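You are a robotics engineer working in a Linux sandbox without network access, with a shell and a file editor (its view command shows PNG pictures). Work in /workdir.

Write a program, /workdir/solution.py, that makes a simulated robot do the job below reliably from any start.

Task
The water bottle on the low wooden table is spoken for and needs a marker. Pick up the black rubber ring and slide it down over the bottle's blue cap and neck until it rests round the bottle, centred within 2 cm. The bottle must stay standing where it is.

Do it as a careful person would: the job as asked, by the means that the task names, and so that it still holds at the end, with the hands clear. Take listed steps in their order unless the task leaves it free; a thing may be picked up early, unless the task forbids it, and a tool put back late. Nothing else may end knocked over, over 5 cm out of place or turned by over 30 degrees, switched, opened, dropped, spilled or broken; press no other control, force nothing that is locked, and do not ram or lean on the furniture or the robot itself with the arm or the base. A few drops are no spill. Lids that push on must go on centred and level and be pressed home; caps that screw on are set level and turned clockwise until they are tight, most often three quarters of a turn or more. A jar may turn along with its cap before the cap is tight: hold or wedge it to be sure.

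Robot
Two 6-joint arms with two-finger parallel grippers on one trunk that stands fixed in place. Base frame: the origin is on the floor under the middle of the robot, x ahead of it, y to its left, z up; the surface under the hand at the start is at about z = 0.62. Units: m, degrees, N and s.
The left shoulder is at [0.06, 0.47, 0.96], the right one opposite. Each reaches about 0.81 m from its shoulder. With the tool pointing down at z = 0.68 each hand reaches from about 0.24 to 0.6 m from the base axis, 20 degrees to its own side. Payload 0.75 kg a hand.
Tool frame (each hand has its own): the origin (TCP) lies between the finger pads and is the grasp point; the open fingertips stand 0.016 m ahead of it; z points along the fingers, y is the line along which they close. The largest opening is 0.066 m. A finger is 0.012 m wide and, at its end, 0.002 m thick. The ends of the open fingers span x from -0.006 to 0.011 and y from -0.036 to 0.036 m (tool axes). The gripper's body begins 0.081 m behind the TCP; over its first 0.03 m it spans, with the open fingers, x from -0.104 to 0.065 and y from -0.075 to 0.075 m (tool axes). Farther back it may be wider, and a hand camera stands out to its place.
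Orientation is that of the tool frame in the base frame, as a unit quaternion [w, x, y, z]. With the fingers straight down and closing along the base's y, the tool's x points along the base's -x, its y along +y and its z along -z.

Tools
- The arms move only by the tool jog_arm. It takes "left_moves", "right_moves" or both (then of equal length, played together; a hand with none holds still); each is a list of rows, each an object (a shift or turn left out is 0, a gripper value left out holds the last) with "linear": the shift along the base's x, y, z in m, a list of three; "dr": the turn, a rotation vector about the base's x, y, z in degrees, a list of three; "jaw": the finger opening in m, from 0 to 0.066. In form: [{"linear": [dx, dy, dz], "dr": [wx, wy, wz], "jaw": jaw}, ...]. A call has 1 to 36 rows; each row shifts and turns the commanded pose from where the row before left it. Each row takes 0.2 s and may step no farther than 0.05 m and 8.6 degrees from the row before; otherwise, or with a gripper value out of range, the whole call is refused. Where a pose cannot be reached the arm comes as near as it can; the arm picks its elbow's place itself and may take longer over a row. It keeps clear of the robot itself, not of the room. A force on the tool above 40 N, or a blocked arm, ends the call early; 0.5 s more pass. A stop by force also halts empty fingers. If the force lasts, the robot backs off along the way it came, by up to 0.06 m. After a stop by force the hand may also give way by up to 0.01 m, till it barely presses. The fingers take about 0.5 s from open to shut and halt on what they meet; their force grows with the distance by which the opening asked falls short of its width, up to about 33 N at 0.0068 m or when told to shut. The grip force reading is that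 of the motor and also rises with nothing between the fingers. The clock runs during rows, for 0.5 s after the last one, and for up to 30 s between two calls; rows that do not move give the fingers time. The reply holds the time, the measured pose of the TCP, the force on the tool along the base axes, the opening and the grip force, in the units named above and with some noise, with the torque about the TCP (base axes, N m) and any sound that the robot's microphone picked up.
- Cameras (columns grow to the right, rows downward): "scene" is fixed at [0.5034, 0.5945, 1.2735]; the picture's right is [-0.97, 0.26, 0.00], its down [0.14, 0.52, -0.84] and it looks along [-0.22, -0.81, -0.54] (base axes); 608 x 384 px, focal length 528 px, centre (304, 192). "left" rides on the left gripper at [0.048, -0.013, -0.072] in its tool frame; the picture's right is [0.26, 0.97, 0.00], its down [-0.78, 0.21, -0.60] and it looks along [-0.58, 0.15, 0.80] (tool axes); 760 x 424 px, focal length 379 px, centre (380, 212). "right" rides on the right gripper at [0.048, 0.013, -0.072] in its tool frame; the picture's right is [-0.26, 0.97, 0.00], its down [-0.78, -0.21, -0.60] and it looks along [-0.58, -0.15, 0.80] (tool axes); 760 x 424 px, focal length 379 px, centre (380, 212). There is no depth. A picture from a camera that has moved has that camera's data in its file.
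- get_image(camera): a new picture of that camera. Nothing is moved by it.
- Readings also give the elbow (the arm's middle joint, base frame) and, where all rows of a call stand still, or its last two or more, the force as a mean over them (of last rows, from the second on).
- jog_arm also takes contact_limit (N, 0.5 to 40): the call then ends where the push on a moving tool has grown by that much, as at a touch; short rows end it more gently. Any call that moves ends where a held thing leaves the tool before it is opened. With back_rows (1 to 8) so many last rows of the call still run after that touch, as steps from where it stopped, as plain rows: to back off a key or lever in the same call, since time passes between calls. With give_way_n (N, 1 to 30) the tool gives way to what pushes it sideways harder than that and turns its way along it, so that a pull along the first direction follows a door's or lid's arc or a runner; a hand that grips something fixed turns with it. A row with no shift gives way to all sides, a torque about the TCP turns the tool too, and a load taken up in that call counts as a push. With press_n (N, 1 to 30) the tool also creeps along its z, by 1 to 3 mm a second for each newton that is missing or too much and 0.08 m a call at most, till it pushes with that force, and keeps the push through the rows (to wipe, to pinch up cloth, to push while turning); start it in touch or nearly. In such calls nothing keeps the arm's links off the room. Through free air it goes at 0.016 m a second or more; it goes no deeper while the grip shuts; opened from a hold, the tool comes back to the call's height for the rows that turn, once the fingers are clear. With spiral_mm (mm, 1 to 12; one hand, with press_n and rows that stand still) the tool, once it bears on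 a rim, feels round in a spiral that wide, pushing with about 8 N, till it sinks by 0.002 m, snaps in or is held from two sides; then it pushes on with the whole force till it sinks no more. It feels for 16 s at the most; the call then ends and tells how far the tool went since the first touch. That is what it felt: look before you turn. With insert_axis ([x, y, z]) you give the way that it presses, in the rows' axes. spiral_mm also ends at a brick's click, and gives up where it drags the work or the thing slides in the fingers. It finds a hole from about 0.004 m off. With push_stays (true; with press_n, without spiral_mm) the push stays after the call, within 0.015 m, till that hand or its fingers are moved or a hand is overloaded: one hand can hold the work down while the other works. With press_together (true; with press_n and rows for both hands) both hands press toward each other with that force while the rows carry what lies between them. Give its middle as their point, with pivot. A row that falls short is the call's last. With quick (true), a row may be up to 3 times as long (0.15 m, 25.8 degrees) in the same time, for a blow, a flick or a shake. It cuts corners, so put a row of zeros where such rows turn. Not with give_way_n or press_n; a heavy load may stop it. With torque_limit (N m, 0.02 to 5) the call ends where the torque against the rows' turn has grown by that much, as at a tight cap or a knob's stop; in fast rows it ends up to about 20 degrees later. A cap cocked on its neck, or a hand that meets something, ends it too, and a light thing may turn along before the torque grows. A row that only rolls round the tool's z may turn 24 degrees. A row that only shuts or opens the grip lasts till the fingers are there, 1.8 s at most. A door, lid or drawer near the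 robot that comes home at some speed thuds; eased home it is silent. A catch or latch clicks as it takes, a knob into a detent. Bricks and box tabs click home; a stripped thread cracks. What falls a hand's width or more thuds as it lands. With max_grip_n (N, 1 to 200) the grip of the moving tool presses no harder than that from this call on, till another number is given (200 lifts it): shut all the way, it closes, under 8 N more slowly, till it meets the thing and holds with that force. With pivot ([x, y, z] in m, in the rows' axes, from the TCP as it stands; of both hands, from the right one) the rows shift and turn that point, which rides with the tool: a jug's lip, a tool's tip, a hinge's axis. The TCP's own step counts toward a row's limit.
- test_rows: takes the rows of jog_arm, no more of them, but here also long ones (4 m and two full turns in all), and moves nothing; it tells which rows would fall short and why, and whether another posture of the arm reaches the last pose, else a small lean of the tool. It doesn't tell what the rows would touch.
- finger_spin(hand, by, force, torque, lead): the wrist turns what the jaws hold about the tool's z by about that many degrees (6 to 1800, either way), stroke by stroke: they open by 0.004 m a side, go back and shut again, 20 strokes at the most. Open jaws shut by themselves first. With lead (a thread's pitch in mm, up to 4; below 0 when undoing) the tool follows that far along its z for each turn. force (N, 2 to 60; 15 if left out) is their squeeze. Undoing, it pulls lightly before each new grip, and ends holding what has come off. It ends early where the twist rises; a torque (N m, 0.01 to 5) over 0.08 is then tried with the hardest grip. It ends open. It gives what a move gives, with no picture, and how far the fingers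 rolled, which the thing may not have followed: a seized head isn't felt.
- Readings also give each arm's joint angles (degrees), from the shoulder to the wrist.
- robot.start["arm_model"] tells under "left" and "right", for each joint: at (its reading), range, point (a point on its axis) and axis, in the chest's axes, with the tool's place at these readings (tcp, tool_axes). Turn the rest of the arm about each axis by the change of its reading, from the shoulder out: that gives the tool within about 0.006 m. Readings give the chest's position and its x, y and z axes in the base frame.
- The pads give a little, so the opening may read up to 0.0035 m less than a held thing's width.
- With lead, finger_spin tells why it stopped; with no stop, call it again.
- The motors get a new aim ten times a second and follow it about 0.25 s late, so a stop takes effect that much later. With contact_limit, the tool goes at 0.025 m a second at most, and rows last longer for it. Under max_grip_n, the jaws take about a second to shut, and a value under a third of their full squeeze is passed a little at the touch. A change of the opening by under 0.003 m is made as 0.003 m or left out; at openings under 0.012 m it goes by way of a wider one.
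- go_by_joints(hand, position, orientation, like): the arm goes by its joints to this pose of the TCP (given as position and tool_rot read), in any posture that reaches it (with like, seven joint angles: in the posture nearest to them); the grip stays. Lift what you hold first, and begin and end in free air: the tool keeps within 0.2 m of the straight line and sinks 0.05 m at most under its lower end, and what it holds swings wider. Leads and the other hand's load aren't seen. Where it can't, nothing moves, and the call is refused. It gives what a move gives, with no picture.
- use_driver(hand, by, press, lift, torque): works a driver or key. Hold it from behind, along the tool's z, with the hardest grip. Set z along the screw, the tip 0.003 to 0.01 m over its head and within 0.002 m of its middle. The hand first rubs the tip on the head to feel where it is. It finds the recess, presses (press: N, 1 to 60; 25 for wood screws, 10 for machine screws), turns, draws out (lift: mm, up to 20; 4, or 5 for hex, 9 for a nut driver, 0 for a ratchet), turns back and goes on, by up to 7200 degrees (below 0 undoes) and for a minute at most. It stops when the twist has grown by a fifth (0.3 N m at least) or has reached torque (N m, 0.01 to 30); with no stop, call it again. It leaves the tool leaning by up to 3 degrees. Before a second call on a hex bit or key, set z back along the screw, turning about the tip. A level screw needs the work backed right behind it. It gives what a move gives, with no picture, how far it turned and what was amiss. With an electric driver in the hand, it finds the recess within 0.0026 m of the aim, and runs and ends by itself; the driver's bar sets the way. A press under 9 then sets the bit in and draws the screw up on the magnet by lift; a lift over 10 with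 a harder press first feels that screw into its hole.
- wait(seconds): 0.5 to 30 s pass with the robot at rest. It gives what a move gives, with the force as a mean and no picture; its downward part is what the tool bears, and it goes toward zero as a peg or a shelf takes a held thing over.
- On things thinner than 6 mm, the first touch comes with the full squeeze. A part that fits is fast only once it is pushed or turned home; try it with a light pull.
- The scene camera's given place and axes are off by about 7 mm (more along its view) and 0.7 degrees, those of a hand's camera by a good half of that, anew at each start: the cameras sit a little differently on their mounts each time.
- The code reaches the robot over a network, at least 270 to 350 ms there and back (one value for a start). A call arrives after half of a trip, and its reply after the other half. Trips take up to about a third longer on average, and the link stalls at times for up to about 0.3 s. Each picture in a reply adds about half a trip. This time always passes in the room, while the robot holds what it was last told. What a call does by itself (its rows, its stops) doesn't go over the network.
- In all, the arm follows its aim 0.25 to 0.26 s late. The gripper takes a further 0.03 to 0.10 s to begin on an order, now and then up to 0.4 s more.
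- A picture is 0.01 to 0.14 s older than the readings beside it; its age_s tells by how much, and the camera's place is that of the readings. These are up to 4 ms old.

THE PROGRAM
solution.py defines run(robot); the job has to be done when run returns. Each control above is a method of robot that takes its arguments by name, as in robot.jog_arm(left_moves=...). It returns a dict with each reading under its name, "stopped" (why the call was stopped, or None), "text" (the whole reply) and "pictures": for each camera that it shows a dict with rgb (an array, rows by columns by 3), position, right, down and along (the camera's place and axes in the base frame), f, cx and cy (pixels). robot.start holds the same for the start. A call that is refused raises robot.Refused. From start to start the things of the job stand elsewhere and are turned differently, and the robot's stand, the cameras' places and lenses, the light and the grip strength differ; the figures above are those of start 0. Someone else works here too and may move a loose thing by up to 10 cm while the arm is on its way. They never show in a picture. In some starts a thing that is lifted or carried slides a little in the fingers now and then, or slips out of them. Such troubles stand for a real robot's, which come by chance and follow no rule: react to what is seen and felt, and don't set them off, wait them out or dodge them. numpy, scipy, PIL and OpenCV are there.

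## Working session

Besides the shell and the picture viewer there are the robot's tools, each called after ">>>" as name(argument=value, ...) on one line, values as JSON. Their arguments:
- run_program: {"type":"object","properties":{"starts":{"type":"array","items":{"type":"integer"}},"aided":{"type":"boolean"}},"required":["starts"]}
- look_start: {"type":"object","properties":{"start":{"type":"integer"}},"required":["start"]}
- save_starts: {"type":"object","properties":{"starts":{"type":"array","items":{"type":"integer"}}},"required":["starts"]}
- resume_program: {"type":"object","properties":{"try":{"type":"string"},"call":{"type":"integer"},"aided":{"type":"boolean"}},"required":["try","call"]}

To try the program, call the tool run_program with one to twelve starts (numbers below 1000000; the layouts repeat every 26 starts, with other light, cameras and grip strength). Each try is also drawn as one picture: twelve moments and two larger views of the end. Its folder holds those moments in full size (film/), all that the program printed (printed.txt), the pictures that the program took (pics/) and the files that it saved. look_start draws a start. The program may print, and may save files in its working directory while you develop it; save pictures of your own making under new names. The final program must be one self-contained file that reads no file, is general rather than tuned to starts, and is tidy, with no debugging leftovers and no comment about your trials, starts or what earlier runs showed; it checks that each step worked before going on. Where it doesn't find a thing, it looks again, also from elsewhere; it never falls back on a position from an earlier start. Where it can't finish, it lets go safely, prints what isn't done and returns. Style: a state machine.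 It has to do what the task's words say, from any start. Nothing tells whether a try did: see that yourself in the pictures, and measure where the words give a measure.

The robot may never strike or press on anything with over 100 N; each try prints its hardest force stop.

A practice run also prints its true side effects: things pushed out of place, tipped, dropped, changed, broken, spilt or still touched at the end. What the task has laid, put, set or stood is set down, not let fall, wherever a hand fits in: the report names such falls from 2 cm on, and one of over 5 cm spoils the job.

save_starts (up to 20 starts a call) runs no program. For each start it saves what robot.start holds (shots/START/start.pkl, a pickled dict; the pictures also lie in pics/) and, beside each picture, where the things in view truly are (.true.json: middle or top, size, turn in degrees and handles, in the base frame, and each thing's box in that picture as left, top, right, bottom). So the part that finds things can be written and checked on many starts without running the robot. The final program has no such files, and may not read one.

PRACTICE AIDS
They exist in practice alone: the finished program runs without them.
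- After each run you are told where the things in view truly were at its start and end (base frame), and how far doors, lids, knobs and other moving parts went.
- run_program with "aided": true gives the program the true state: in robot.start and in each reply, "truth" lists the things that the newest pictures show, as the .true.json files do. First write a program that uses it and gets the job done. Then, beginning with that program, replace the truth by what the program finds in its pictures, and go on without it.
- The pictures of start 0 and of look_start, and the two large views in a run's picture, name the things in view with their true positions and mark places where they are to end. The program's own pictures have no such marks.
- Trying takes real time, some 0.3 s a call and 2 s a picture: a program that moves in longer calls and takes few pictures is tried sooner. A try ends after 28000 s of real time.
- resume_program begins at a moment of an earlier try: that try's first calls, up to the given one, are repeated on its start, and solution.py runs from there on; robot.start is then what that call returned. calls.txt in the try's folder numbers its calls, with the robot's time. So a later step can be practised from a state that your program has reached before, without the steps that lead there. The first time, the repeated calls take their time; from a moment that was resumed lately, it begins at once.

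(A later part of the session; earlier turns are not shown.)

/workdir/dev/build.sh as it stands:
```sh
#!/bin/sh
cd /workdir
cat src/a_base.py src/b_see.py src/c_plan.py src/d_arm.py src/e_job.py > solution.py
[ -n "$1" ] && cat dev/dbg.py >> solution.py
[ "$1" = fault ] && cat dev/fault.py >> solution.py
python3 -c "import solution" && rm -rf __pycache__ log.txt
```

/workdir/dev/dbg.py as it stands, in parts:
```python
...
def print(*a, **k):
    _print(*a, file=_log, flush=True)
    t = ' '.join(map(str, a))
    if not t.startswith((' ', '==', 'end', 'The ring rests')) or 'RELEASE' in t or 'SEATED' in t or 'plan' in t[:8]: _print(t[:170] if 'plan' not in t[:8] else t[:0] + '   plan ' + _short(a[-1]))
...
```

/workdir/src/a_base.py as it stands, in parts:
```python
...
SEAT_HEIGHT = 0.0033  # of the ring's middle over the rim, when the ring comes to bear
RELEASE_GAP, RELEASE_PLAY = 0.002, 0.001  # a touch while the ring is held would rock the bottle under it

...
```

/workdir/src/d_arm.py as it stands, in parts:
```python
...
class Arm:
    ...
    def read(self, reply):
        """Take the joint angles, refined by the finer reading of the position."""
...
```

>>> run_program(starts=[2002,2003,2004,2005,2006,2007,2008,2009,2010,2011,2012,2013], aided=true)

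```text
start 2002: the program crashed; ended at 0 s after 0 calls; force stops 0; side effects: none; picture: runs/102_start2002/film.png
truly, at the start (base frame, m): rubber sealing ring middle [0.362, 0.0, 0.623], turned 124.0 degrees; water bottle middle [0.513, 0.015, 0.733], turned -29.0 degrees; copper washer middle [0.4, -0.187, 0.622], turned 45.0 degrees
truly, at the end (base frame, m): rubber sealing ring middle [0.362, 0.0, 0.623], turned 124.0 degrees; water bottle middle [0.513, 0.015, 0.733], turned -29.0 degrees; copper washer middle [0.4, -0.187, 0.622], turned 45.0 degrees
Traceback (most recent call last):
  File "solution.py", line 1270, in <module>
    _wrap(Job, 'sight', lambda r, s: print('   sighted', s.seat * 1000))
    ~~~~~^^^^^^^^^^^^^^^^^^^^^^^^^^^^^^^^^^^^^^^^^^^^^^^^^^^^^^^^^^^^^^^
  File "solution.py", line 1237, in _wrap
    f = getattr(cls, name) if cls else globals()[name]
        ~~~~~~~^^^^^^^^^^^
AttributeError: type object 'Job' has no attribute 'sight'

start 2003: the program crashed; ended at 0 s after 0 calls; force stops 0; side effects: none; picture: runs/102_start2003/film.png
truly, at the start (base frame, m): rubber sealing ring middle [0.355, -0.058, 0.623], turned 73.0 degrees; water bottle middle [0.524, 0.057, 0.733], turned 72.0 degrees; copper washer middle [0.446, -0.3, 0.622], turned 90.0 degrees
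truly, at the end (base frame, m): rubber sealing ring middle [0.355, -0.058, 0.623], turned 73.0 degrees; water bottle middle [0.524, 0.057, 0.733], turned 72.0 degrees; copper washer middle [0.446, -0.3, 0.622], turned 90.0 degrees
Traceback (most recent call last):
  File "solution.py", line 1270, in <module>
    _wrap(Job, 'sight', lambda r, s: print('   sighted', s.seat * 1000))
    ~~~~~^^^^^^^^^^^^^^^^^^^^^^^^^^^^^^^^^^^^^^^^^^^^^^^^^^^^^^^^^^^^^^^
  File "solution.py", line 1237, in _wrap
    f = getattr(cls, name) if cls else globals()[name]
        ~~~~~~~^^^^^^^^^^^
AttributeError: type object 'Job' has no attribute 'sight'

start 2004: the program crashed; ended at 0 s after 0 calls; force stops 0; side effects: none; picture: runs/102_start2004/film.png
truly, at the start (base frame, m): rubber sealing ring middle [0.339, 0.007, 0.623], turned 46.0 degrees; water bottle middle [0.361, -0.1, 0.733], turned 115.0 degrees
truly, at the end (base frame, m): rubber sealing ring middle [0.339, 0.007, 0.623], turned 46.0 degrees; water bottle middle [0.361, -0.1, 0.733], turned 115.0 degrees
Traceback (most recent call last):
  File "solution.py", line 1270, in <module>
    _wrap(Job, 'sight', lambda r, s: print('   sighted', s.seat * 1000))
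    ~~~~~^^^^^^^^^^^^^^^^^^^^^^^^^^^^^^^^^^^^^^^^^^^^^^^^^^^^^^^^^^^^^^^
  File "solution.py", line 1237, in _wrap
    f = getattr(cls, name) if cls else globals()[name]
        ~~~~~~~^^^^^^^^^^^
AttributeError: type object 'Job' has no attribute 'sight'

start 2005: the program crashed; ended at 0 s after 0 calls; force stops 0; side effects: none; picture: runs/102_start2005/film.png
truly, at the start (base frame, m): rubber sealing ring middle [0.256, -0.238, 0.623], turned -103.0 degrees; water bottle middle [0.446, 0.127, 0.733], turned 46.0 degrees; copper washer middle [0.349, -0.3, 0.622], turned 90.0 degrees
truly, at the end (base frame, m): rubber sealing ring middle [0.256, -0.238, 0.623], turned -103.0 degrees; water bottle middle [0.446, 0.127, 0.733], turned 46.0 degrees; copper washer middle [0.349, -0.3, 0.622], turned 90.0 degrees
Traceback (most recent call last):
  File "solution.py", line 1270, in <module>
    _wrap(Job, 'sight', lambda r, s: print('   sighted', s.seat * 1000))
    ~~~~~^^^^^^^^^^^^^^^^^^^^^^^^^^^^^^^^^^^^^^^^^^^^^^^^^^^^^^^^^^^^^^^
  File "solution.py", line 1237, in _wrap
    f = getattr(cls, name) if cls else globals()[name]
        ~~~~~~~^^^^^^^^^^^
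AttributeError: type object 'Job' has no attribute 'sight'

start 2006: the program crashed; ended at 0 s after 0 calls; force stops 0; side effects: none; picture: runs/102_start2006/film.png
truly, at the start (base frame, m): rubber sealing ring middle [0.312, 0.096, 0.623], turned -128.0 degrees; water bottle middle [0.281, 0.175, 0.733], turned 70.0 degrees; copper washer middle [0.41, -0.077, 0.622], turned 90.0 degrees
truly, at the end (base frame, m): rubber sealing ring middle [0.312, 0.096, 0.623], turned -128.0 degrees; water bottle middle [0.281, 0.175, 0.733], turned 70.0 degrees; copper washer middle [0.41, -0.077, 0.622], turned 90.0 degrees
Traceback (most recent call last):
  File "solution.py", line 1270, in <module>
    _wrap(Job, 'sight', lambda r, s: print('   sighted', s.seat * 1000))
    ~~~~~^^^^^^^^^^^^^^^^^^^^^^^^^^^^^^^^^^^^^^^^^^^^^^^^^^^^^^^^^^^^^^^
  File "solution.py", line 1237, in _wrap
    f = getattr(cls, name) if cls else globals()[name]
        ~~~~~~~^^^^^^^^^^^
AttributeError: type object 'Job' has no attribute 'sight'

start 2007: the program crashed; ended at 0 s after 0 calls; force stops 0; side effects: none; picture: runs/102_start2007/film.png
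truly, at the start (base frame, m): rubber sealing ring middle [0.381, -0.137, 0.623], turned -128.0 degrees; water bottle middle [0.462, 0.117, 0.733], turned 171.0 degrees; copper washer middle [0.516, -0.25, 0.622], turned 90.0 degrees
truly, at the end (base frame, m): rubber sealing ring middle [0.381, -0.137, 0.623], turned -128.0 degrees; water bottle middle [0.462, 0.117, 0.733], turned 171.0 degrees; copper washer middle [0.516, -0.25, 0.622], turned 90.0 degrees
Traceback (most recent call last):
  File "solution.py", line 1270, in <module>
    _wrap(Job, 'sight', lambda r, s: print('   sighted', s.seat * 1000))
    ~~~~~^^^^^^^^^^^^^^^^^^^^^^^^^^^^^^^^^^^^^^^^^^^^^^^^^^^^^^^^^^^^^^^
  File "solution.py", line 1237, in _wrap
    f = getattr(cls, name) if cls else globals()[name]
        ~~~~~~~^^^^^^^^^^^
AttributeError: type object 'Job' has no attribute 'sight'

start 2008: the program crashed; ended at 0 s after 0 calls; force stops 0; side effects: none; picture: runs/102_start2008/film.png
truly, at the start (base frame, m): rubber sealing ring middle [0.474, 0.153, 0.623], turned 143.0 degrees; water bottle middle [0.397, 0.176, 0.733], turned 6.0 degrees
truly, at the end (base frame, m): rubber sealing ring middle [0.474, 0.153, 0.623], turned 143.0 degrees; water bottle middle [0.397, 0.176, 0.733], turned 6.0 degrees
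Traceback (most recent call last):
  File "solution.py", line 1270, in <module>
    _wrap(Job, 'sight', lambda r, s: print('   sighted', s.seat * 1000))
    ~~~~~^^^^^^^^^^^^^^^^^^^^^^^^^^^^^^^^^^^^^^^^^^^^^^^^^^^^^^^^^^^^^^^
  File "solution.py", line 1237, in _wrap
    f = getattr(cls, name) if cls else globals()[name]
        ~~~~~~~^^^^^^^^^^^
AttributeError: type object 'Job' has no attribute 'sight'

start 2009: the program crashed; ended at 0 s after 0 calls; force stops 0; side effects: none; picture: runs/102_start2009/film.png
truly, at the start (base frame, m): rubber sealing ring middle [0.418, 0.02, 0.623], turned -10.0 degrees; water bottle middle [0.319, 0.191, 0.733], turned -60.0 degrees; copper washer middle [0.355, -0.2, 0.622], turned 90.0 degrees
truly, at the end (base frame, m): rubber sealing ring middle [0.418, 0.02, 0.623], turned -10.0 degrees; water bottle middle [0.319, 0.191, 0.733], turned -60.0 degrees; copper washer middle [0.355, -0.2, 0.622], turned 90.0 degrees
Traceback (most recent call last):
  File "solution.py", line 1270, in <module>
    _wrap(Job, 'sight', lambda r, s: print('   sighted', s.seat * 1000))
    ~~~~~^^^^^^^^^^^^^^^^^^^^^^^^^^^^^^^^^^^^^^^^^^^^^^^^^^^^^^^^^^^^^^^
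  File "solution.py", line 1237, in _wrap
    f = getattr(cls, name) if cls else globals()[name]
        ~~~~~~~^^^^^^^^^^^
AttributeError: type object 'Job' has no attribute 'sight'

start 2010: the program crashed; ended at 0 s after 0 calls; force stops 0; side effects: none; picture: runs/102_start2010/film.png
truly, at the start (base frame, m): rubber sealing ring middle [0.347, -0.076, 0.623], turned -61.0 degrees; water bottle middle [0.273, 0.249, 0.733], turned -76.0 degrees; copper washer middle [0.41, -0.186, 0.622], turned 90.0 degrees
truly, at the end (base frame, m): rubber sealing ring middle [0.347, -0.076, 0.623], turned -61.0 degrees; water bottle middle [0.273, 0.249, 0.733], turned -76.0 degrees; copper washer middle [0.41, -0.186, 0.622], turned 90.0 degrees
Traceback (most recent call last):
  File "solution.py", line 1270, in <module>
    _wrap(Job, 'sight', lambda r, s: print('   sighted', s.seat * 1000))
    ~~~~~^^^^^^^^^^^^^^^^^^^^^^^^^^^^^^^^^^^^^^^^^^^^^^^^^^^^^^^^^^^^^^^
  File "solution.py", line 1237, in _wrap
    f = getattr(cls, name) if cls else globals()[name]
        ~~~~~~~^^^^^^^^^^^
AttributeError: type object 'Job' has no attribute 'sight'

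start 2011: the program crashed; ended at 0 s after 0 calls; force stops 0; side effects: none; picture: runs/102_start2011/film.png
truly, at the start (base frame, m): rubber sealing ring middle [0.35, 0.002, 0.623], turned 135.0 degrees; water bottle middle [0.4, 0.184, 0.733], turned -10.0 degrees; copper washer middle [0.332, -0.2, 0.622], turned 90.0 degrees
truly, at the end (base frame, m): rubber sealing ring middle [0.35, 0.002, 0.623], turned 135.0 degrees; water bottle middle [0.4, 0.184, 0.733], turned -10.0 degrees; copper washer middle [0.332, -0.2, 0.622], turned 90.0 degrees
Traceback (most recent call last):
  File "solution.py", line 1270, in <module>
    _wrap(Job, 'sight', lambda r, s: print('   sighted', s.seat * 1000))
    ~~~~~^^^^^^^^^^^^^^^^^^^^^^^^^^^^^^^^^^^^^^^^^^^^^^^^^^^^^^^^^^^^^^^
  File "solution.py", line 1237, in _wrap
    f = getattr(cls, name) if cls else globals()[name]
        ~~~~~~~^^^^^^^^^^^
AttributeError: type object 'Job' has no attribute 'sight'

start 2012: the program crashed; ended at 0 s after 0 calls; force stops 0; side effects: none; picture: runs/102_start2012/film.png
truly, at the start (base frame, m): rubber sealing ring middle [0.446, -0.115, 0.623], turned 89.0 degrees; water bottle middle [0.498, 0.064, 0.733], turned 103.0 degrees; copper washer middle [0.51, -0.188, 0.622], turned 90.0 degrees
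truly, at the end (base frame, m): rubber sealing ring middle [0.446, -0.115, 0.623], turned 89.0 degrees; water bottle middle [0.498, 0.064, 0.733], turned 103.0 degrees; copper washer middle [0.51, -0.188, 0.622], turned 90.0 degrees
Traceback (most recent call last):
  File "solution.py", line 1270, in <module>
    _wrap(Job, 'sight', lambda r, s: print('   sighted', s.seat * 1000))
    ~~~~~^^^^^^^^^^^^^^^^^^^^^^^^^^^^^^^^^^^^^^^^^^^^^^^^^^^^^^^^^^^^^^^
  File "solution.py", line 1237, in _wrap
    f = getattr(cls, name) if cls else globals()[name]
        ~~~~~~~^^^^^^^^^^^
AttributeError: type object 'Job' has no attribute 'sight'

start 2013: the program crashed; ended at 0 s after 0 calls; force stops 0; side effects: none; picture: runs/102_start2013/film.png
truly, at the start (base frame, m): rubber sealing ring middle [0.346, 0.005, 0.623], turned 155.0 degrees; water bottle middle [0.42, 0.41, 0.733], turned 156.0 degrees; copper washer middle [0.46, -0.076, 0.622], turned 90.0 degrees
truly, at the end (base frame, m): rubber sealing ring middle [0.346, 0.005, 0.623], turned 155.0 degrees; water bottle middle [0.42, 0.41, 0.733], turned 156.0 degrees; copper washer middle [0.46, -0.076, 0.622], turned 90.0 degrees
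Traceback (most recent call last):
  File "solution.py", line 1270, in <module>
    _wrap(Job, 'sight', lambda r, s: print('   sighted', s.seat * 1000))
    ~~~~~^^^^^^^^^^^^^^^^^^^^^^^^^^^^^^^^^^^^^^^^^^^^^^^^^^^^^^^^^^^^^^^
  File "solution.py", line 1237, in _wrap
    f = getattr(cls, name) if cls else globals()[name]
        ~~~~~~~^^^^^^^^^^^
AttributeError: type object 'Job' has no attribute 'sight'
```

```bash
cd /workdir && sed -i "/_wrap(Job, 'sight', lambda/d" dev/dbg.py && sh dev/build.sh dev && echo built
```

```text
built
```

>>> run_program(starts=[2002,2003], aided=true)

```text
start 2002: the program ran to its end; ended at 336 s after 239 calls; force stops 0; side effects: none; picture: runs/103_start2002/film.png
truly, at the start (base frame, m): rubber sealing ring middle [0.362, 0.0, 0.623], turned 124.0 degrees; water bottle middle [0.513, 0.015, 0.733], turned -29.0 degrees; copper washer middle [0.4, -0.187, 0.622], turned 45.0 degrees
truly, at the end (base frame, m): rubber sealing ring middle [0.513, 0.015, 0.849], turned 130.0 degrees; water bottle middle [0.513, 0.015, 0.733], turned -29.0 degrees
   plan left c5.9 yaw -27 tilt 22.5 spot None
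Setback: the ring did not get over the middle of the cap.
   RELEASE miss [ 0.43 -0.27  2.21] checks 5 # 231
   SEATED [-0.95  0.23 -0.07] q 0.78  ring[0.513, 0.015, 0.849] t1 bot[0.513, 0.015] t0

start 2003: the program ran to its end; ended at 121 s after 72 calls; force stops 0; side effects: none; picture: runs/103_start2003/film.png
truly, at the start (base frame, m): rubber sealing ring middle [0.355, -0.058, 0.623], turned 73.0 degrees; water bottle middle [0.524, 0.057, 0.733], turned 72.0 degrees; copper washer middle [0.446, -0.3, 0.622], turned 90.0 degrees
truly, at the end (base frame, m): rubber sealing ring middle [0.524, 0.057, 0.849], turned 76.0 degrees; water bottle middle [0.524, 0.057, 0.733], turned 72.0 degrees; napkin middle [0.549, 0.8, 0.622], its own corners [[0.679, 0.74, 0.621], [0.677, 0.746, 0.622], [0.671, 0.741, 0.623], [0.668, 0.737, 0.624]], 26% lying open
   plan left c7.0 yaw -45 tilt 25.0 spot None
   RELEASE miss [ 0.18 -0.01  2.78] checks 2 # 64
   SEATED [-0.39 -0.34  0.55] q 0.82  ring[0.524, 0.057, 0.849] t1 bot[0.524, 0.057] t0
```

```bash
cd /workdir && cat > dev/cl.py <<'E'
import sys,re,numpy as np
np.set_printoptions(precision=2,suppress=True,linewidth=200)
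L=open(f'/workdir/runs/{sys.argv[1]}_start{sys.argv[2]}/log.txt').read()
L=L[L.index('== centre'):].split('\n')[int(sys.argv[3]):int(sys.argv[4])]
for l in L:
    m=re.match(r'   mv #(\d+) . n(\d+) to \[([^]]*)\] err \[([^]]*)\] dq \[([^]]*)\] load \[([^]]*)\]',l)
    if m: print(m[1],*[' '.join(x.split()[:3])+' |' for x in m.groups()[2:]])
    else: print(re.sub(r' +',' ',re.sub(r'(#\d+) \[[^]]*\] base',r'\1',l.split(' bot[')[0]))[:110])
E
python3 dev/cl.py 103 2002 0 64
```

```text
== centre #38 t=59.5 ring[0.51, 0.015, 0.862] t1
39 522.14 25.34 863.01 | 0.61 0.97 0.43 | 0.14 0.14 -0.42 | -0.28 -0.37 -0.96 |
40 521.92 24.78 859.91 | -0.19 -0.02 1.82 | -0.04 -0.28 0.24 | -0.24 -0.09 -1.19 |
41 522.07 24.62 855.2 | 0.14 -0.09 -1.19 | 0.01 0.06 0.13 | -0.25 -0.14 -1.33 |
42 521.57 25.09 850.38 | -0.11 0.08 -1.7 | 0.02 0.16 -0.01 | -0.27 -0.3 -1.32 |
43 521.72 24.89 852.87 | -0.61 0.57 -5.14 | -0.04 0.62 -0.34 | -0.23 -0.92 -0.98 |
44 522.72 23.68 857.62 | 0.4 -0.56 -0.48 | -0. 0.12 -0.11 | -0.23 -1.04 -0.87 |
45 522. 24.38 854.1 | -0.26 0.11 -2.36 | 0. -0.04 0.54 | -0.24 -1.01 -1.41 |
46 522. 24.38 854.1 | 0.12 -0.3 0.47 | -0.01 0. -0.07 | -0.24 -1.01 -1.33 |
47 521.03 25.15 851.89 | -0.79 0.42 -1.72 | -0.02 0.01 0.26 | -0.23 -1.02 -1.59 |
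48 521.52 25.14 854.69 | -0. 0.18 2.03 | 0.02 -0.02 -0.38 | -0.27 -0.99 -1.22 |
49 521.3 24.83 854.98 | -0.56 0.09 -0.53 | -0.01 0.02 0.03 | -0.26 -1.01 -1.24 |
50 521.32 24.71 854.98 | -0.52 0.07 -0.8 | -0.03 -0.01 0.16 | -0.26 -1. -1.4 |
51 522.49 23.22 856.82 | 0.59 -1.3 1.13 | -0.03 0. -0.14 | -0.22 -1. -1.27 |
52 521.86 24.4 855.5 | -0.23 0.09 0.23 | -0.04 -0.01 -0.03 | -0.18 -0.99 -1.24 |
53 522.1 24.88 852.2 | 0.55 0.14 0.11 | 0.04 -0.3 0.65 | -0.23 -0.69 -1.89 |
54 521.23 25.24 853.48 | -0.44 0.17 1.85 | -0.01 0.02 -0.47 | -0.2 -0.71 -1.42 |
55 523.12 23.55 858.52 | 1.29 -1.21 4.02 | 0. -0.03 -0.62 | -0.21 -0.68 -0.8 |
56 522.48 24.09 856.51 | 0.06 -0.12 -0.53 | 0. 0.03 0.06 | -0.21 -0.71 -0.86 |
57 521.94 24.82 854.3 | -0.21 0.37 -1.49 | 0.01 -0. 0.27 | -0.22 -0.71 -1.13 |
58 521.11 25.35 852.58 | -0.57 0.26 0.52 | -0.02 -0.19 0.26 | -0.21 -0.52 -1.39 |
59 521.2 25.03 854.48 | -0.36 0.03 1.02 | -0. -0.03 -0.17 | -0.21 -0.49 -1.22 |
60 522.18 24.49 854.9 | 0.31 -0.19 -0.61 | -0.01 0. 0.16 | -0.22 -0.49 -1.38 |
61 522.29 24.47 854.2 | 0.38 -0.3 2.12 | 0.01 -0.24 0.12 | -0.23 -0.25 -1.5 |
62 521.65 24.67 853.59 | -0.38 -0.03 1.53 | -0. -0.21 0.12 | -0.23 -0.03 -1.62 |
63 521.65 24.67 853.59 | 0.15 -0.16 1.55 | 0. -0.14 0. | -0.23 0.11 -1.62 |
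64 521.92 25.79 850.38 | 0.44 0.85 -1.65 | 0.02 0.17 -0.04 | -0.25 -0.07 -1.58 |
65 521.61 25.7 851.97 | -1.04 0.68 -6.07 | -0.04 0.67 -0.29 | -0.21 -0.74 -1.29 |
66 522.63 24.17 857.82 | 0.32 -0.77 -0.29 | -0.02 0.13 -0.16 | -0.19 -0.86 -1.13 |
67 522.2 25.09 854.41 | 0.14 0.33 2.29 | 0.05 -0.53 0.66 | -0.24 -0.33 -1.79 |
68 522.11 25.42 854.41 | 0.14 0.05 2.31 | -0.02 -0.19 -0.05 | -0.22 -0.14 -1.74 |
69 522.41 23.57 857.02 | 0.37 -1.25 2.12 | -0.04 0.11 -0.59 | -0.18 -0.26 -1.15 |
70 521.67 25.01 852.01 | -0.45 0.71 -3.95 | 0.04 -0. 0.75 | -0.22 -0.25 -1.9 |
== check #70 t=102.9 ring[0.513, 0.015, 0.852] t2
71 521.73 25.67 855.09 | 0.11 0.59 3.1 | 0.02 0.01 -0.67 | -0.24 -0.26 -1.24 |
 ring #72 [511.05 13.81 854.29] n [1.77 1.56] q 0.88 ring[0.513, 0.015, 0.855] t3
 cap #72 [510.9 13.54 845.36] n [-0. 0.] q 0.43 ring[0.513, 0.015, 0.855] t3
== centre #72 t=104.2 ring[0.513, 0.015, 0.855] t3
73 521.73 25.56 855.19 | -0.28 0.48 -0.86 | 0. -0. 0.14 | -0.22 -0.26 -1.38 |
74 523.12 23.74 858.82 | 1.02 -1.18 2.71 | 0.02 -0.03 -0.38 | -0.23 -0.23 -0.99 |
75 520.89 26.06 851.28 | -1.46 1.51 -5.98 | 0.02 0.03 0.99 | -0.25 -0.26 -1.98 |
76 522.39 24.6 856.11 | 0.79 -0.82 3.49 | -0.04 -0.01 -0.6 | -0.21 -0.25 -1.38 |
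77 522.29 24.7 856.01 | 0.14 -0.13 0.42 | 0. -0. -0.06 | -0.21 -0.25 -1.32 |
78 521.89 25.83 850.18 | 0.13 0.55 -1.26 | 0.02 0.06 0.11 | -0.24 -0.31 -1.43 |
79 523.06 24.76 853.1 | 0.4 -0.26 -4.33 | -0. 0.65 -0.47 | -0.23 -0.96 -0.96 |
80 521.5 24.41 855.11 | -0.94 -0.35 -0.34 | -0.07 -0.23 0.52 | -0.16 -0.73 -1.48 |
81 521.08 24.63 855. | -0.75 -0.17 -0.1 | -0.06 -0.01 0.01 | -0.11 -0.72 -1.5 |
82 522.63 24.17 858.42 | 0.81 -0.58 2.81 | 0.03 -0. -0.5 | -0.14 -0.72 -1. |
83 522.1 24.68 855.11 | -0.29 0.19 -2.71 | 0.01 0.01 0.5 | -0.15 -0.73 -1.49 |
84 521.87 25.23 855.4 | 0.15 0.12 3.94 | 0.01 -0.32 -0.11 | -0.16 -0.41 -1.38 |
85 523.05 23.51 859.73 | 0.92 -1.33 3.77 | 0. -0.03 -0.59 | -0.15 -0.38 -0.79 |
86 521.21 25.66 856.08 | -1.21 1.24 -2.16 | -0.01 0.02 0.27 | -0.16 -0.4 -1.07 |
87 522.63 24.36 857.12 | 0.52 -0.47 -0.7 | -0.01 -0.02 0.25 | -0.16 -0.37 -1.32 |
88 522.85 24.17 856.83 | 0.51 -0.48 0.4 | -0.02 0.02 -0.05 | -0.14 -0.39 -1.26 |
89 521.78 25.44 854.4 | -0.47 0.71 -1.26 | 0.01 0.01 0.17 | -0.14 -0.4 -1.43 |
90 521.23 25.97 854.19 | -0.68 0.86 -0.81 | 0.03 -0.01 0.1 | -0.16 -0.39 -1.53 |
91 522.31 24.59 857.31 | 0.38 -0.51 1.51 | -0.01 -0.01 -0.24 | -0.14 -0.38 -1.29 |
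92 522.39 25.14 854.19 | 0.67 -0.11 2.71 | 0.01 -0.24 0.02 | -0.16 -0.14 -1.31 |
93 522.17 25.36 854.09 | 0.14 0.25 0.23 | 0.02 0. -0.06 | -0.18 -0.14 -1.3 |
94 522.38 24.74 852.3 | 0.44 -0.86 0.8 | -0.01 -0.08 0.08 | -0.17 -0.06 -1.39 |
95 521.82 25.27 851.99 | 0.15 -0.07 1.04 | 0.03 -0. -0.21 | -0.18 -0.06 -1.18 |
== check #95 t=135.5 ring[0.513, 0.015, 0.852] t3
96 521.62 25.27 851.98 | -0.19 -0.01 -0. | -0.01 -0.01 0.02 | -0.17 -0.04 -1.2 |
 ring #97 [510.88 13.79 851.05] n [2.64 2.01] q 0.76 ring[0.513, 0.015, 0.852] t3
```

```bash
cd /workdir && sed -i 's/RELEASE_GAP, RELEASE_PLAY = 0.002, 0.001 /RELEASE_GAP, RELEASE_PLAY = 0.003, 0.0015 /' src/a_base.py && sh dev/build.sh dev && echo built
```

```text
built
```

>>> run_program(starts=[2004,2005,2006,2007,2008,2009,2010,2011,2012,2013,2014,2015], aided=true)

```text
start 2004: the program ran to its end; ended at 146 s after 95 calls; force stops 0; side effects: none; picture: runs/104_start2004/film.png
truly, at the start (base frame, m): rubber sealing ring middle [0.339, 0.007, 0.623], turned 46.0 degrees; water bottle middle [0.361, -0.1, 0.733], turned 115.0 degrees
truly, at the end (base frame, m): rubber sealing ring middle [0.361, -0.1, 0.849], turned 84.0 degrees; water bottle middle [0.361, -0.1, 0.733], turned 115.0 degrees
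   plan left c4.2 yaw 46 tilt -27.5 spot None
   RELEASE miss [-0.05  0.27  3.1 ] checks 2 # 87
   SEATED [ 0.26  0.02 -0.35] q 0.68  ring[0.361, -0.1, 0.849] t0 bot[0.361, -0.1] t0

start 2005: the program ran to its end; ended at 183 s after 82 calls; force stops 0; side effects: sealring was dropped, not set down; picture: runs/104_start2005/film.png
truly, at the start (base frame, m): rubber sealing ring middle [0.256, -0.238, 0.623], turned -103.0 degrees; water bottle middle [0.446, 0.127, 0.733], turned 46.0 degrees; copper washer middle [0.349, -0.3, 0.622], turned 90.0 degrees
truly, at the end (base frame, m): rubber sealing ring middle [0.34, -0.834, 0.623], turned 104.0 degrees; water bottle middle [0.446, 0.127, 0.733], turned 46.0 degrees; napkin middle [0.449, 0.8, 0.622], its own corners [[0.579, 0.739, 0.621], [0.577, 0.745, 0.622], [0.571, 0.741, 0.623], [0.569, 0.737, 0.624]], 26% lying open
   plan right c24.2 yaw 143 tilt 40.0 spot None
   plan right c24.2 yaw 143 tilt 40.0 spot None
   plan right c6.7 yaw 128 tilt 17.5 spot [0.29 0.01 0.62]
Setback: the plan does not suit the place where the ring truly lies.
   plan right c7.5 yaw 125 tilt 20.0 spot [0.31 0.05 0.62]
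Setback: the ring is not in the fingers.
The ring is nowhere to be seen on the table.
Not done: the ring is not on the bottle.

start 2006: the program ran to its end; ended at 144 s after 90 calls; force stops 0; side effects: none; picture: runs/104_start2006/film.png
truly, at the start (base frame, m): rubber sealing ring middle [0.312, 0.096, 0.623], turned -128.0 degrees; water bottle middle [0.281, 0.175, 0.733], turned 70.0 degrees; copper washer middle [0.41, -0.077, 0.622], turned 90.0 degrees
truly, at the end (base frame, m): rubber sealing ring middle [0.282, 0.175, 0.849], turned -82.0 degrees; water bottle middle [0.281, 0.175, 0.733], turned 70.0 degrees
   plan left c0.0 yaw -101 tilt -20.0 spot None
   RELEASE miss [ 0.15 -0.33  2.68] checks 3 # 83
   SEATED [-0.75  0.1  -0.64] q 0.64  ring[0.282, 0.175, 0.849] t2 bot[0.281, 0.175] t0

start 2007: the program ran to its end; ended at 195 s after 111 calls; force stops 0; side effects: none; picture: runs/104_start2007/film.png
truly, at the start (base frame, m): rubber sealing ring middle [0.381, -0.137, 0.623], turned -128.0 degrees; water bottle middle [0.462, 0.117, 0.733], turned 171.0 degrees; copper washer middle [0.516, -0.25, 0.622], turned 90.0 degrees
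truly, at the end (base frame, m): rubber sealing ring middle [0.462, 0.117, 0.849], turned -20.0 degrees; water bottle middle [0.462, 0.117, 0.733], turned 171.0 degrees; napkin middle [0.399, 0.85, 0.622], its own corners [[0.529, 0.789, 0.621], [0.527, 0.795, 0.622], [0.521, 0.791, 0.623], [0.519, 0.787, 0.624]], 26% lying open
   plan right c5.5 yaw 45 tilt 7.5 spot [0.29 0.01 0.62]
   plan left c0.3 yaw -35 tilt -7.5 spot None
   RELEASE miss [-0.16 -0.01  2.19] checks 2 # 103
   SEATED [-0.27  0.27 -0.02] q 0.60  ring[0.462, 0.117, 0.849] t1 bot[0.462, 0.117] t0

start 2008: the program ran to its end; ended at 136 s after 84 calls; force stops 0; side effects: none; picture: runs/104_start2008/film.png
truly, at the start (base frame, m): rubber sealing ring middle [0.474, 0.153, 0.623], turned 143.0 degrees; water bottle middle [0.397, 0.176, 0.733], turned 6.0 degrees
truly, at the end (base frame, m): rubber sealing ring middle [0.396, 0.176, 0.848], turned 79.0 degrees; water bottle middle [0.397, 0.176, 0.733], turned 6.0 degrees; napkin middle [0.399, 0.85, 0.622], its own corners [[0.529, 0.79, 0.621], [0.527, 0.796, 0.622], [0.521, 0.791, 0.623], [0.518, 0.787, 0.624]], 26% lying open
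   plan left c0.0 yaw 22 tilt -10.0 spot None
   RELEASE miss [-0.25 -0.18  3.54] checks 4 # 77
   SEATED [ 0.72 -0.85  0.72] q 0.78  ring[0.396, 0.176, 0.848] t7 bot[0.397, 0.176] t0

start 2009: the program ran to its end; ended at 107 s after 64 calls; force stops 0; side effects: none; picture: runs/104_start2009/film.png
truly, at the start (base frame, m): rubber sealing ring middle [0.418, 0.02, 0.623], turned -10.0 degrees; water bottle middle [0.319, 0.191, 0.733], turned -60.0 degrees; copper washer middle [0.355, -0.2, 0.622], turned 90.0 degrees
truly, at the end (base frame, m): rubber sealing ring middle [0.318, 0.191, 0.849], turned -19.0 degrees; water bottle middle [0.319, 0.191, 0.733], turned -60.0 degrees
   plan left c1.6 yaw -36 tilt 15.0 spot None
   RELEASE miss [-0.05 -0.07  2.88] checks 2 # 57
   SEATED [-0.06 -1.26 -0.83] q 0.89  ring[0.318, 0.191, 0.849] t4 bot[0.319, 0.191] t0

start 2010: the program ran to its end; ended at 181 s after 101 calls; force stops 0; side effects: none; picture: runs/104_start2010/film.png
truly, at the start (base frame, m): rubber sealing ring middle [0.347, -0.076, 0.623], turned -61.0 degrees; water bottle middle [0.273, 0.249, 0.733], turned -76.0 degrees; copper washer middle [0.41, -0.186, 0.622], turned 90.0 degrees
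truly, at the end (base frame, m): rubber sealing ring middle [0.273, 0.249, 0.849], turned -87.0 degrees; water bottle middle [0.273, 0.249, 0.733], turned -76.0 degrees; napkin middle [0.349, 0.8, 0.622], its own corners [[0.479, 0.739, 0.621], [0.477, 0.745, 0.622], [0.471, 0.741, 0.623], [0.469, 0.737, 0.624]], 26% lying open
   plan right c4.8 yaw 55 tilt 5.0 spot [0.31 0.01 0.62]
   plan left c0.1 yaw -60 tilt 2.5 spot None
   RELEASE miss [ 0.02 -0.23  2.62] checks 2 # 94
   SEATED [-0.41 -0.28 -0.52] q 0.91  ring[0.273, 0.249, 0.849] t1 bot[0.273, 0.249] t0

start 2011: the program ran to its end; ended at 86 s after 49 calls; force stops 0; side effects: none; picture: runs/104_start2011/film.png
truly, at the start (base frame, m): rubber sealing ring middle [0.35, 0.002, 0.623], turned 135.0 degrees; water bottle middle [0.4, 0.184, 0.733], turned -10.0 degrees; copper washer middle [0.332, -0.2, 0.622], turned 90.0 degrees
truly, at the end (base frame, m): rubber sealing ring middle [0.401, 0.184, 0.849], turned 126.0 degrees; water bottle middle [0.4, 0.184, 0.733], turned -10.0 degrees; napkin middle [0.349, 0.9, 0.622], its own corners [[0.479, 0.84, 0.621], [0.477, 0.846, 0.622], [0.471, 0.841, 0.623], [0.468, 0.837, 0.624]], 26% lying open
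   plan left c0.3 yaw -29 tilt 5.0 spot None
   RELEASE miss [0.24 0.01 3.89] checks 2 # 42
   SEATED [-0.73  0.29  0.53] q 0.93  ring[0.401, 0.184, 0.849] t2 bot[0.4, 0.184] t0

start 2012: the program ran to its end; ended at 160 s after 94 calls; force stops 0; side effects: none; picture: runs/104_start2012/film.png
truly, at the start (base frame, m): rubber sealing ring middle [0.446, -0.115, 0.623], turned 89.0 degrees; water bottle middle [0.498, 0.064, 0.733], turned 103.0 degrees; copper washer middle [0.51, -0.188, 0.622], turned 90.0 degrees
truly, at the end (base frame, m): rubber sealing ring middle [0.498, 0.063, 0.848], turned 64.0 degrees; water bottle middle [0.498, 0.064, 0.733], turned 103.0 degrees
   plan right c12.9 yaw -78 tilt -37.5 spot None
Setback: the ring is not in the fingers.
   plan right c12.9 yaw -76 tilt -37.5 spot None
   RELEASE miss [-0.18 -0.05  2.82] checks 2 # 85
   SEATED [-1.    1.18  0.57] q 0.84  ring[0.498, 0.063, 0.848] t10 bot[0.498, 0.064] t0

start 2013: the program ran to its end; ended at 162 s after 101 calls; force stops 0; side effects: none; picture: runs/104_start2013/film.png
truly, at the start (base frame, m): rubber sealing ring middle [0.346, 0.005, 0.623], turned 155.0 degrees; water bottle middle [0.42, 0.41, 0.733], turned 156.0 degrees; copper washer middle [0.46, -0.076, 0.622], turned 90.0 degrees
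truly, at the end (base frame, m): rubber sealing ring middle [0.42, 0.409, 0.849], turned 107.0 degrees; water bottle middle [0.42, 0.41, 0.733], turned 157.0 degrees; napkin middle [0.399, 0.9, 0.622], its own corners [[0.529, 0.839, 0.621], [0.527, 0.845, 0.622], [0.521, 0.841, 0.623], [0.519, 0.837, 0.624]], 26% lying open
   plan left c0.4 yaw -45 tilt 7.5 spot None
Setback: the left arm was stopped: stopped in row 19 (left hand): the held thing left the tool; the commanded pose is now the measured one.
Setback: the ring is not in the fingers.
   plan left c0.0 yaw -37 tilt -12.5 spot None
   RELEASE miss [-0.27  0.12  2.82] checks 2 # 94
   SEATED [ 0.15 -0.64  0.19] q 0.66  ring[0.42, 0.409, 0.849] t177 bot[0.42, 0.41] t0

start 2014: the program ran to its end; ended at 92 s after 54 calls; force stops 0; side effects: none; picture: runs/104_start2014/film.png
truly, at the start (base frame, m): rubber sealing ring middle [0.4, 0.089, 0.623], turned 18.0 degrees; water bottle middle [0.324, 0.18, 0.733], turned 28.0 degrees; copper washer middle [0.462, -0.2, 0.622], turned 90.0 degrees
truly, at the end (base frame, m): rubber sealing ring middle [0.335, 0.186, 0.84], turned -32.0 degrees; water bottle middle [0.324, 0.18, 0.733], turned 28.0 degrees; napkin middle [0.349, 0.9, 0.622], its own corners [[0.479, 0.839, 0.621], [0.477, 0.845, 0.622], [0.471, 0.841, 0.623], [0.469, 0.837, 0.624]], 26% lying open
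   plan left c0.0 yaw -19 tilt -2.5 spot None
   RELEASE miss [ 0.11 -0.01  2.7 ] checks 1 # 47
   SEATED [-5.53 10.96 10.48] q 0.51  ring[0.335, 0.186, 0.84] t65 bot[0.324, 0.18] t0

start 2015: the program ran to its end; ended at 187 s after 122 calls; force stops 0; side effects: none; picture: runs/104_start2015/film.png
truly, at the start (base frame, m): rubber sealing ring middle [0.466, -0.159, 0.623], turned 102.0 degrees; water bottle middle [0.332, -0.001, 0.733], turned 84.0 degrees; copper washer middle [0.235, -0.236, 0.622], turned 45.0 degrees
truly, at the end (base frame, m): rubber sealing ring middle [0.334, 0.002, 0.848], turned 83.0 degrees; water bottle middle [0.332, -0.001, 0.733], turned 84.0 degrees
   plan right c0.0 yaw 39 tilt 0.0 spot None
   RELEASE miss [-0.19  0.38  3.26] checks 3 # 114
   SEATED [-3.19  1.38  0.57] q 0.52  ring[0.334, 0.002, 0.848] t25 bot[0.332, -0.001] t0
```

```bash
cd /workdir && ls && ls src dev && wc -l src/* && cat dev/build.sh && ls runs | tail -20
```

```text
dev
pics
runs
shots
solution.py
src
start0
dev:
build.sh
cl.py
crop.py
dbg.py
dbg_squash.py
e1.py
e10.py
e11.py
e12.py
e13.py
e14.py
e15.py
e2.py
e3.py
e4.py
e5.py
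e6.py
e7.py
e8.py
e9.py
fault.py
fault2.py
kick.py
last.pkl
lg.sh
lib0.py
m.png
m.py
m1.png
m4.png
mont.py
pic.py
reach.py
rel.py
scene0.png
scene1.png
scene2.png
sil.py
solution_048.py
src_ctx2
src_ctx3
src_ctx4
src_ctx5
src_ctx6
src_ctx7
src_ctx8
src_ctx9
states.txt
summ.py
t.py
t109.py
t6.py
t_left.py
tcap.py
tell.py
tfind2.py
tfind3.py
tfing.py
tfit.py
tgrip.py
tkick.py
tlast.py
tlast2.py
tlast3.py
tlast4.py
tlook.py
tnear.py
tpark.py
tplan.py
tring.py
tsee.py
tsq.py
tstart.py
ttip.py
ttips.py
ttips2.py
ttips3.py
twash.py
twash.txt
twash2.py
twash3.py
tz.py
v1.txt
v2.txt
v3.txt
v4.txt
v5.txt
vis0.py
wall.py
wl.sh
z.png
z.py
zz.py

src:
a_base.py
b_see.py
c_plan.py
d_arm.py
e_job.py
   89 src/a_base.py
  320 src/b_see.py
  183 src/c_plan.py
  177 src/d_arm.py
  441 src/e_job.py
 1210 total
#!/bin/sh
cd /workdir
cat src/a_base.py src/b_see.py src/c_plan.py src/d_arm.py src/e_job.py > solution.py
[ -n "$1" ] && cat dev/dbg.py >> solution.py
[ "$1" = fault ] && cat dev/fault.py >> solution.py
python3 -c "import solution" && rm -rf __pycache__ log.txt
102_start2008
102_start2009
102_start2010
102_start2011
102_start2012
102_start2013
103_start2002
103_start2003
104_start2004
104_start2005
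104_start2006
104_start2007
104_start2008
104_start2009
104_start2010
104_start2011
104_start2012
104_start2013
104_start2014
104_start2015
```

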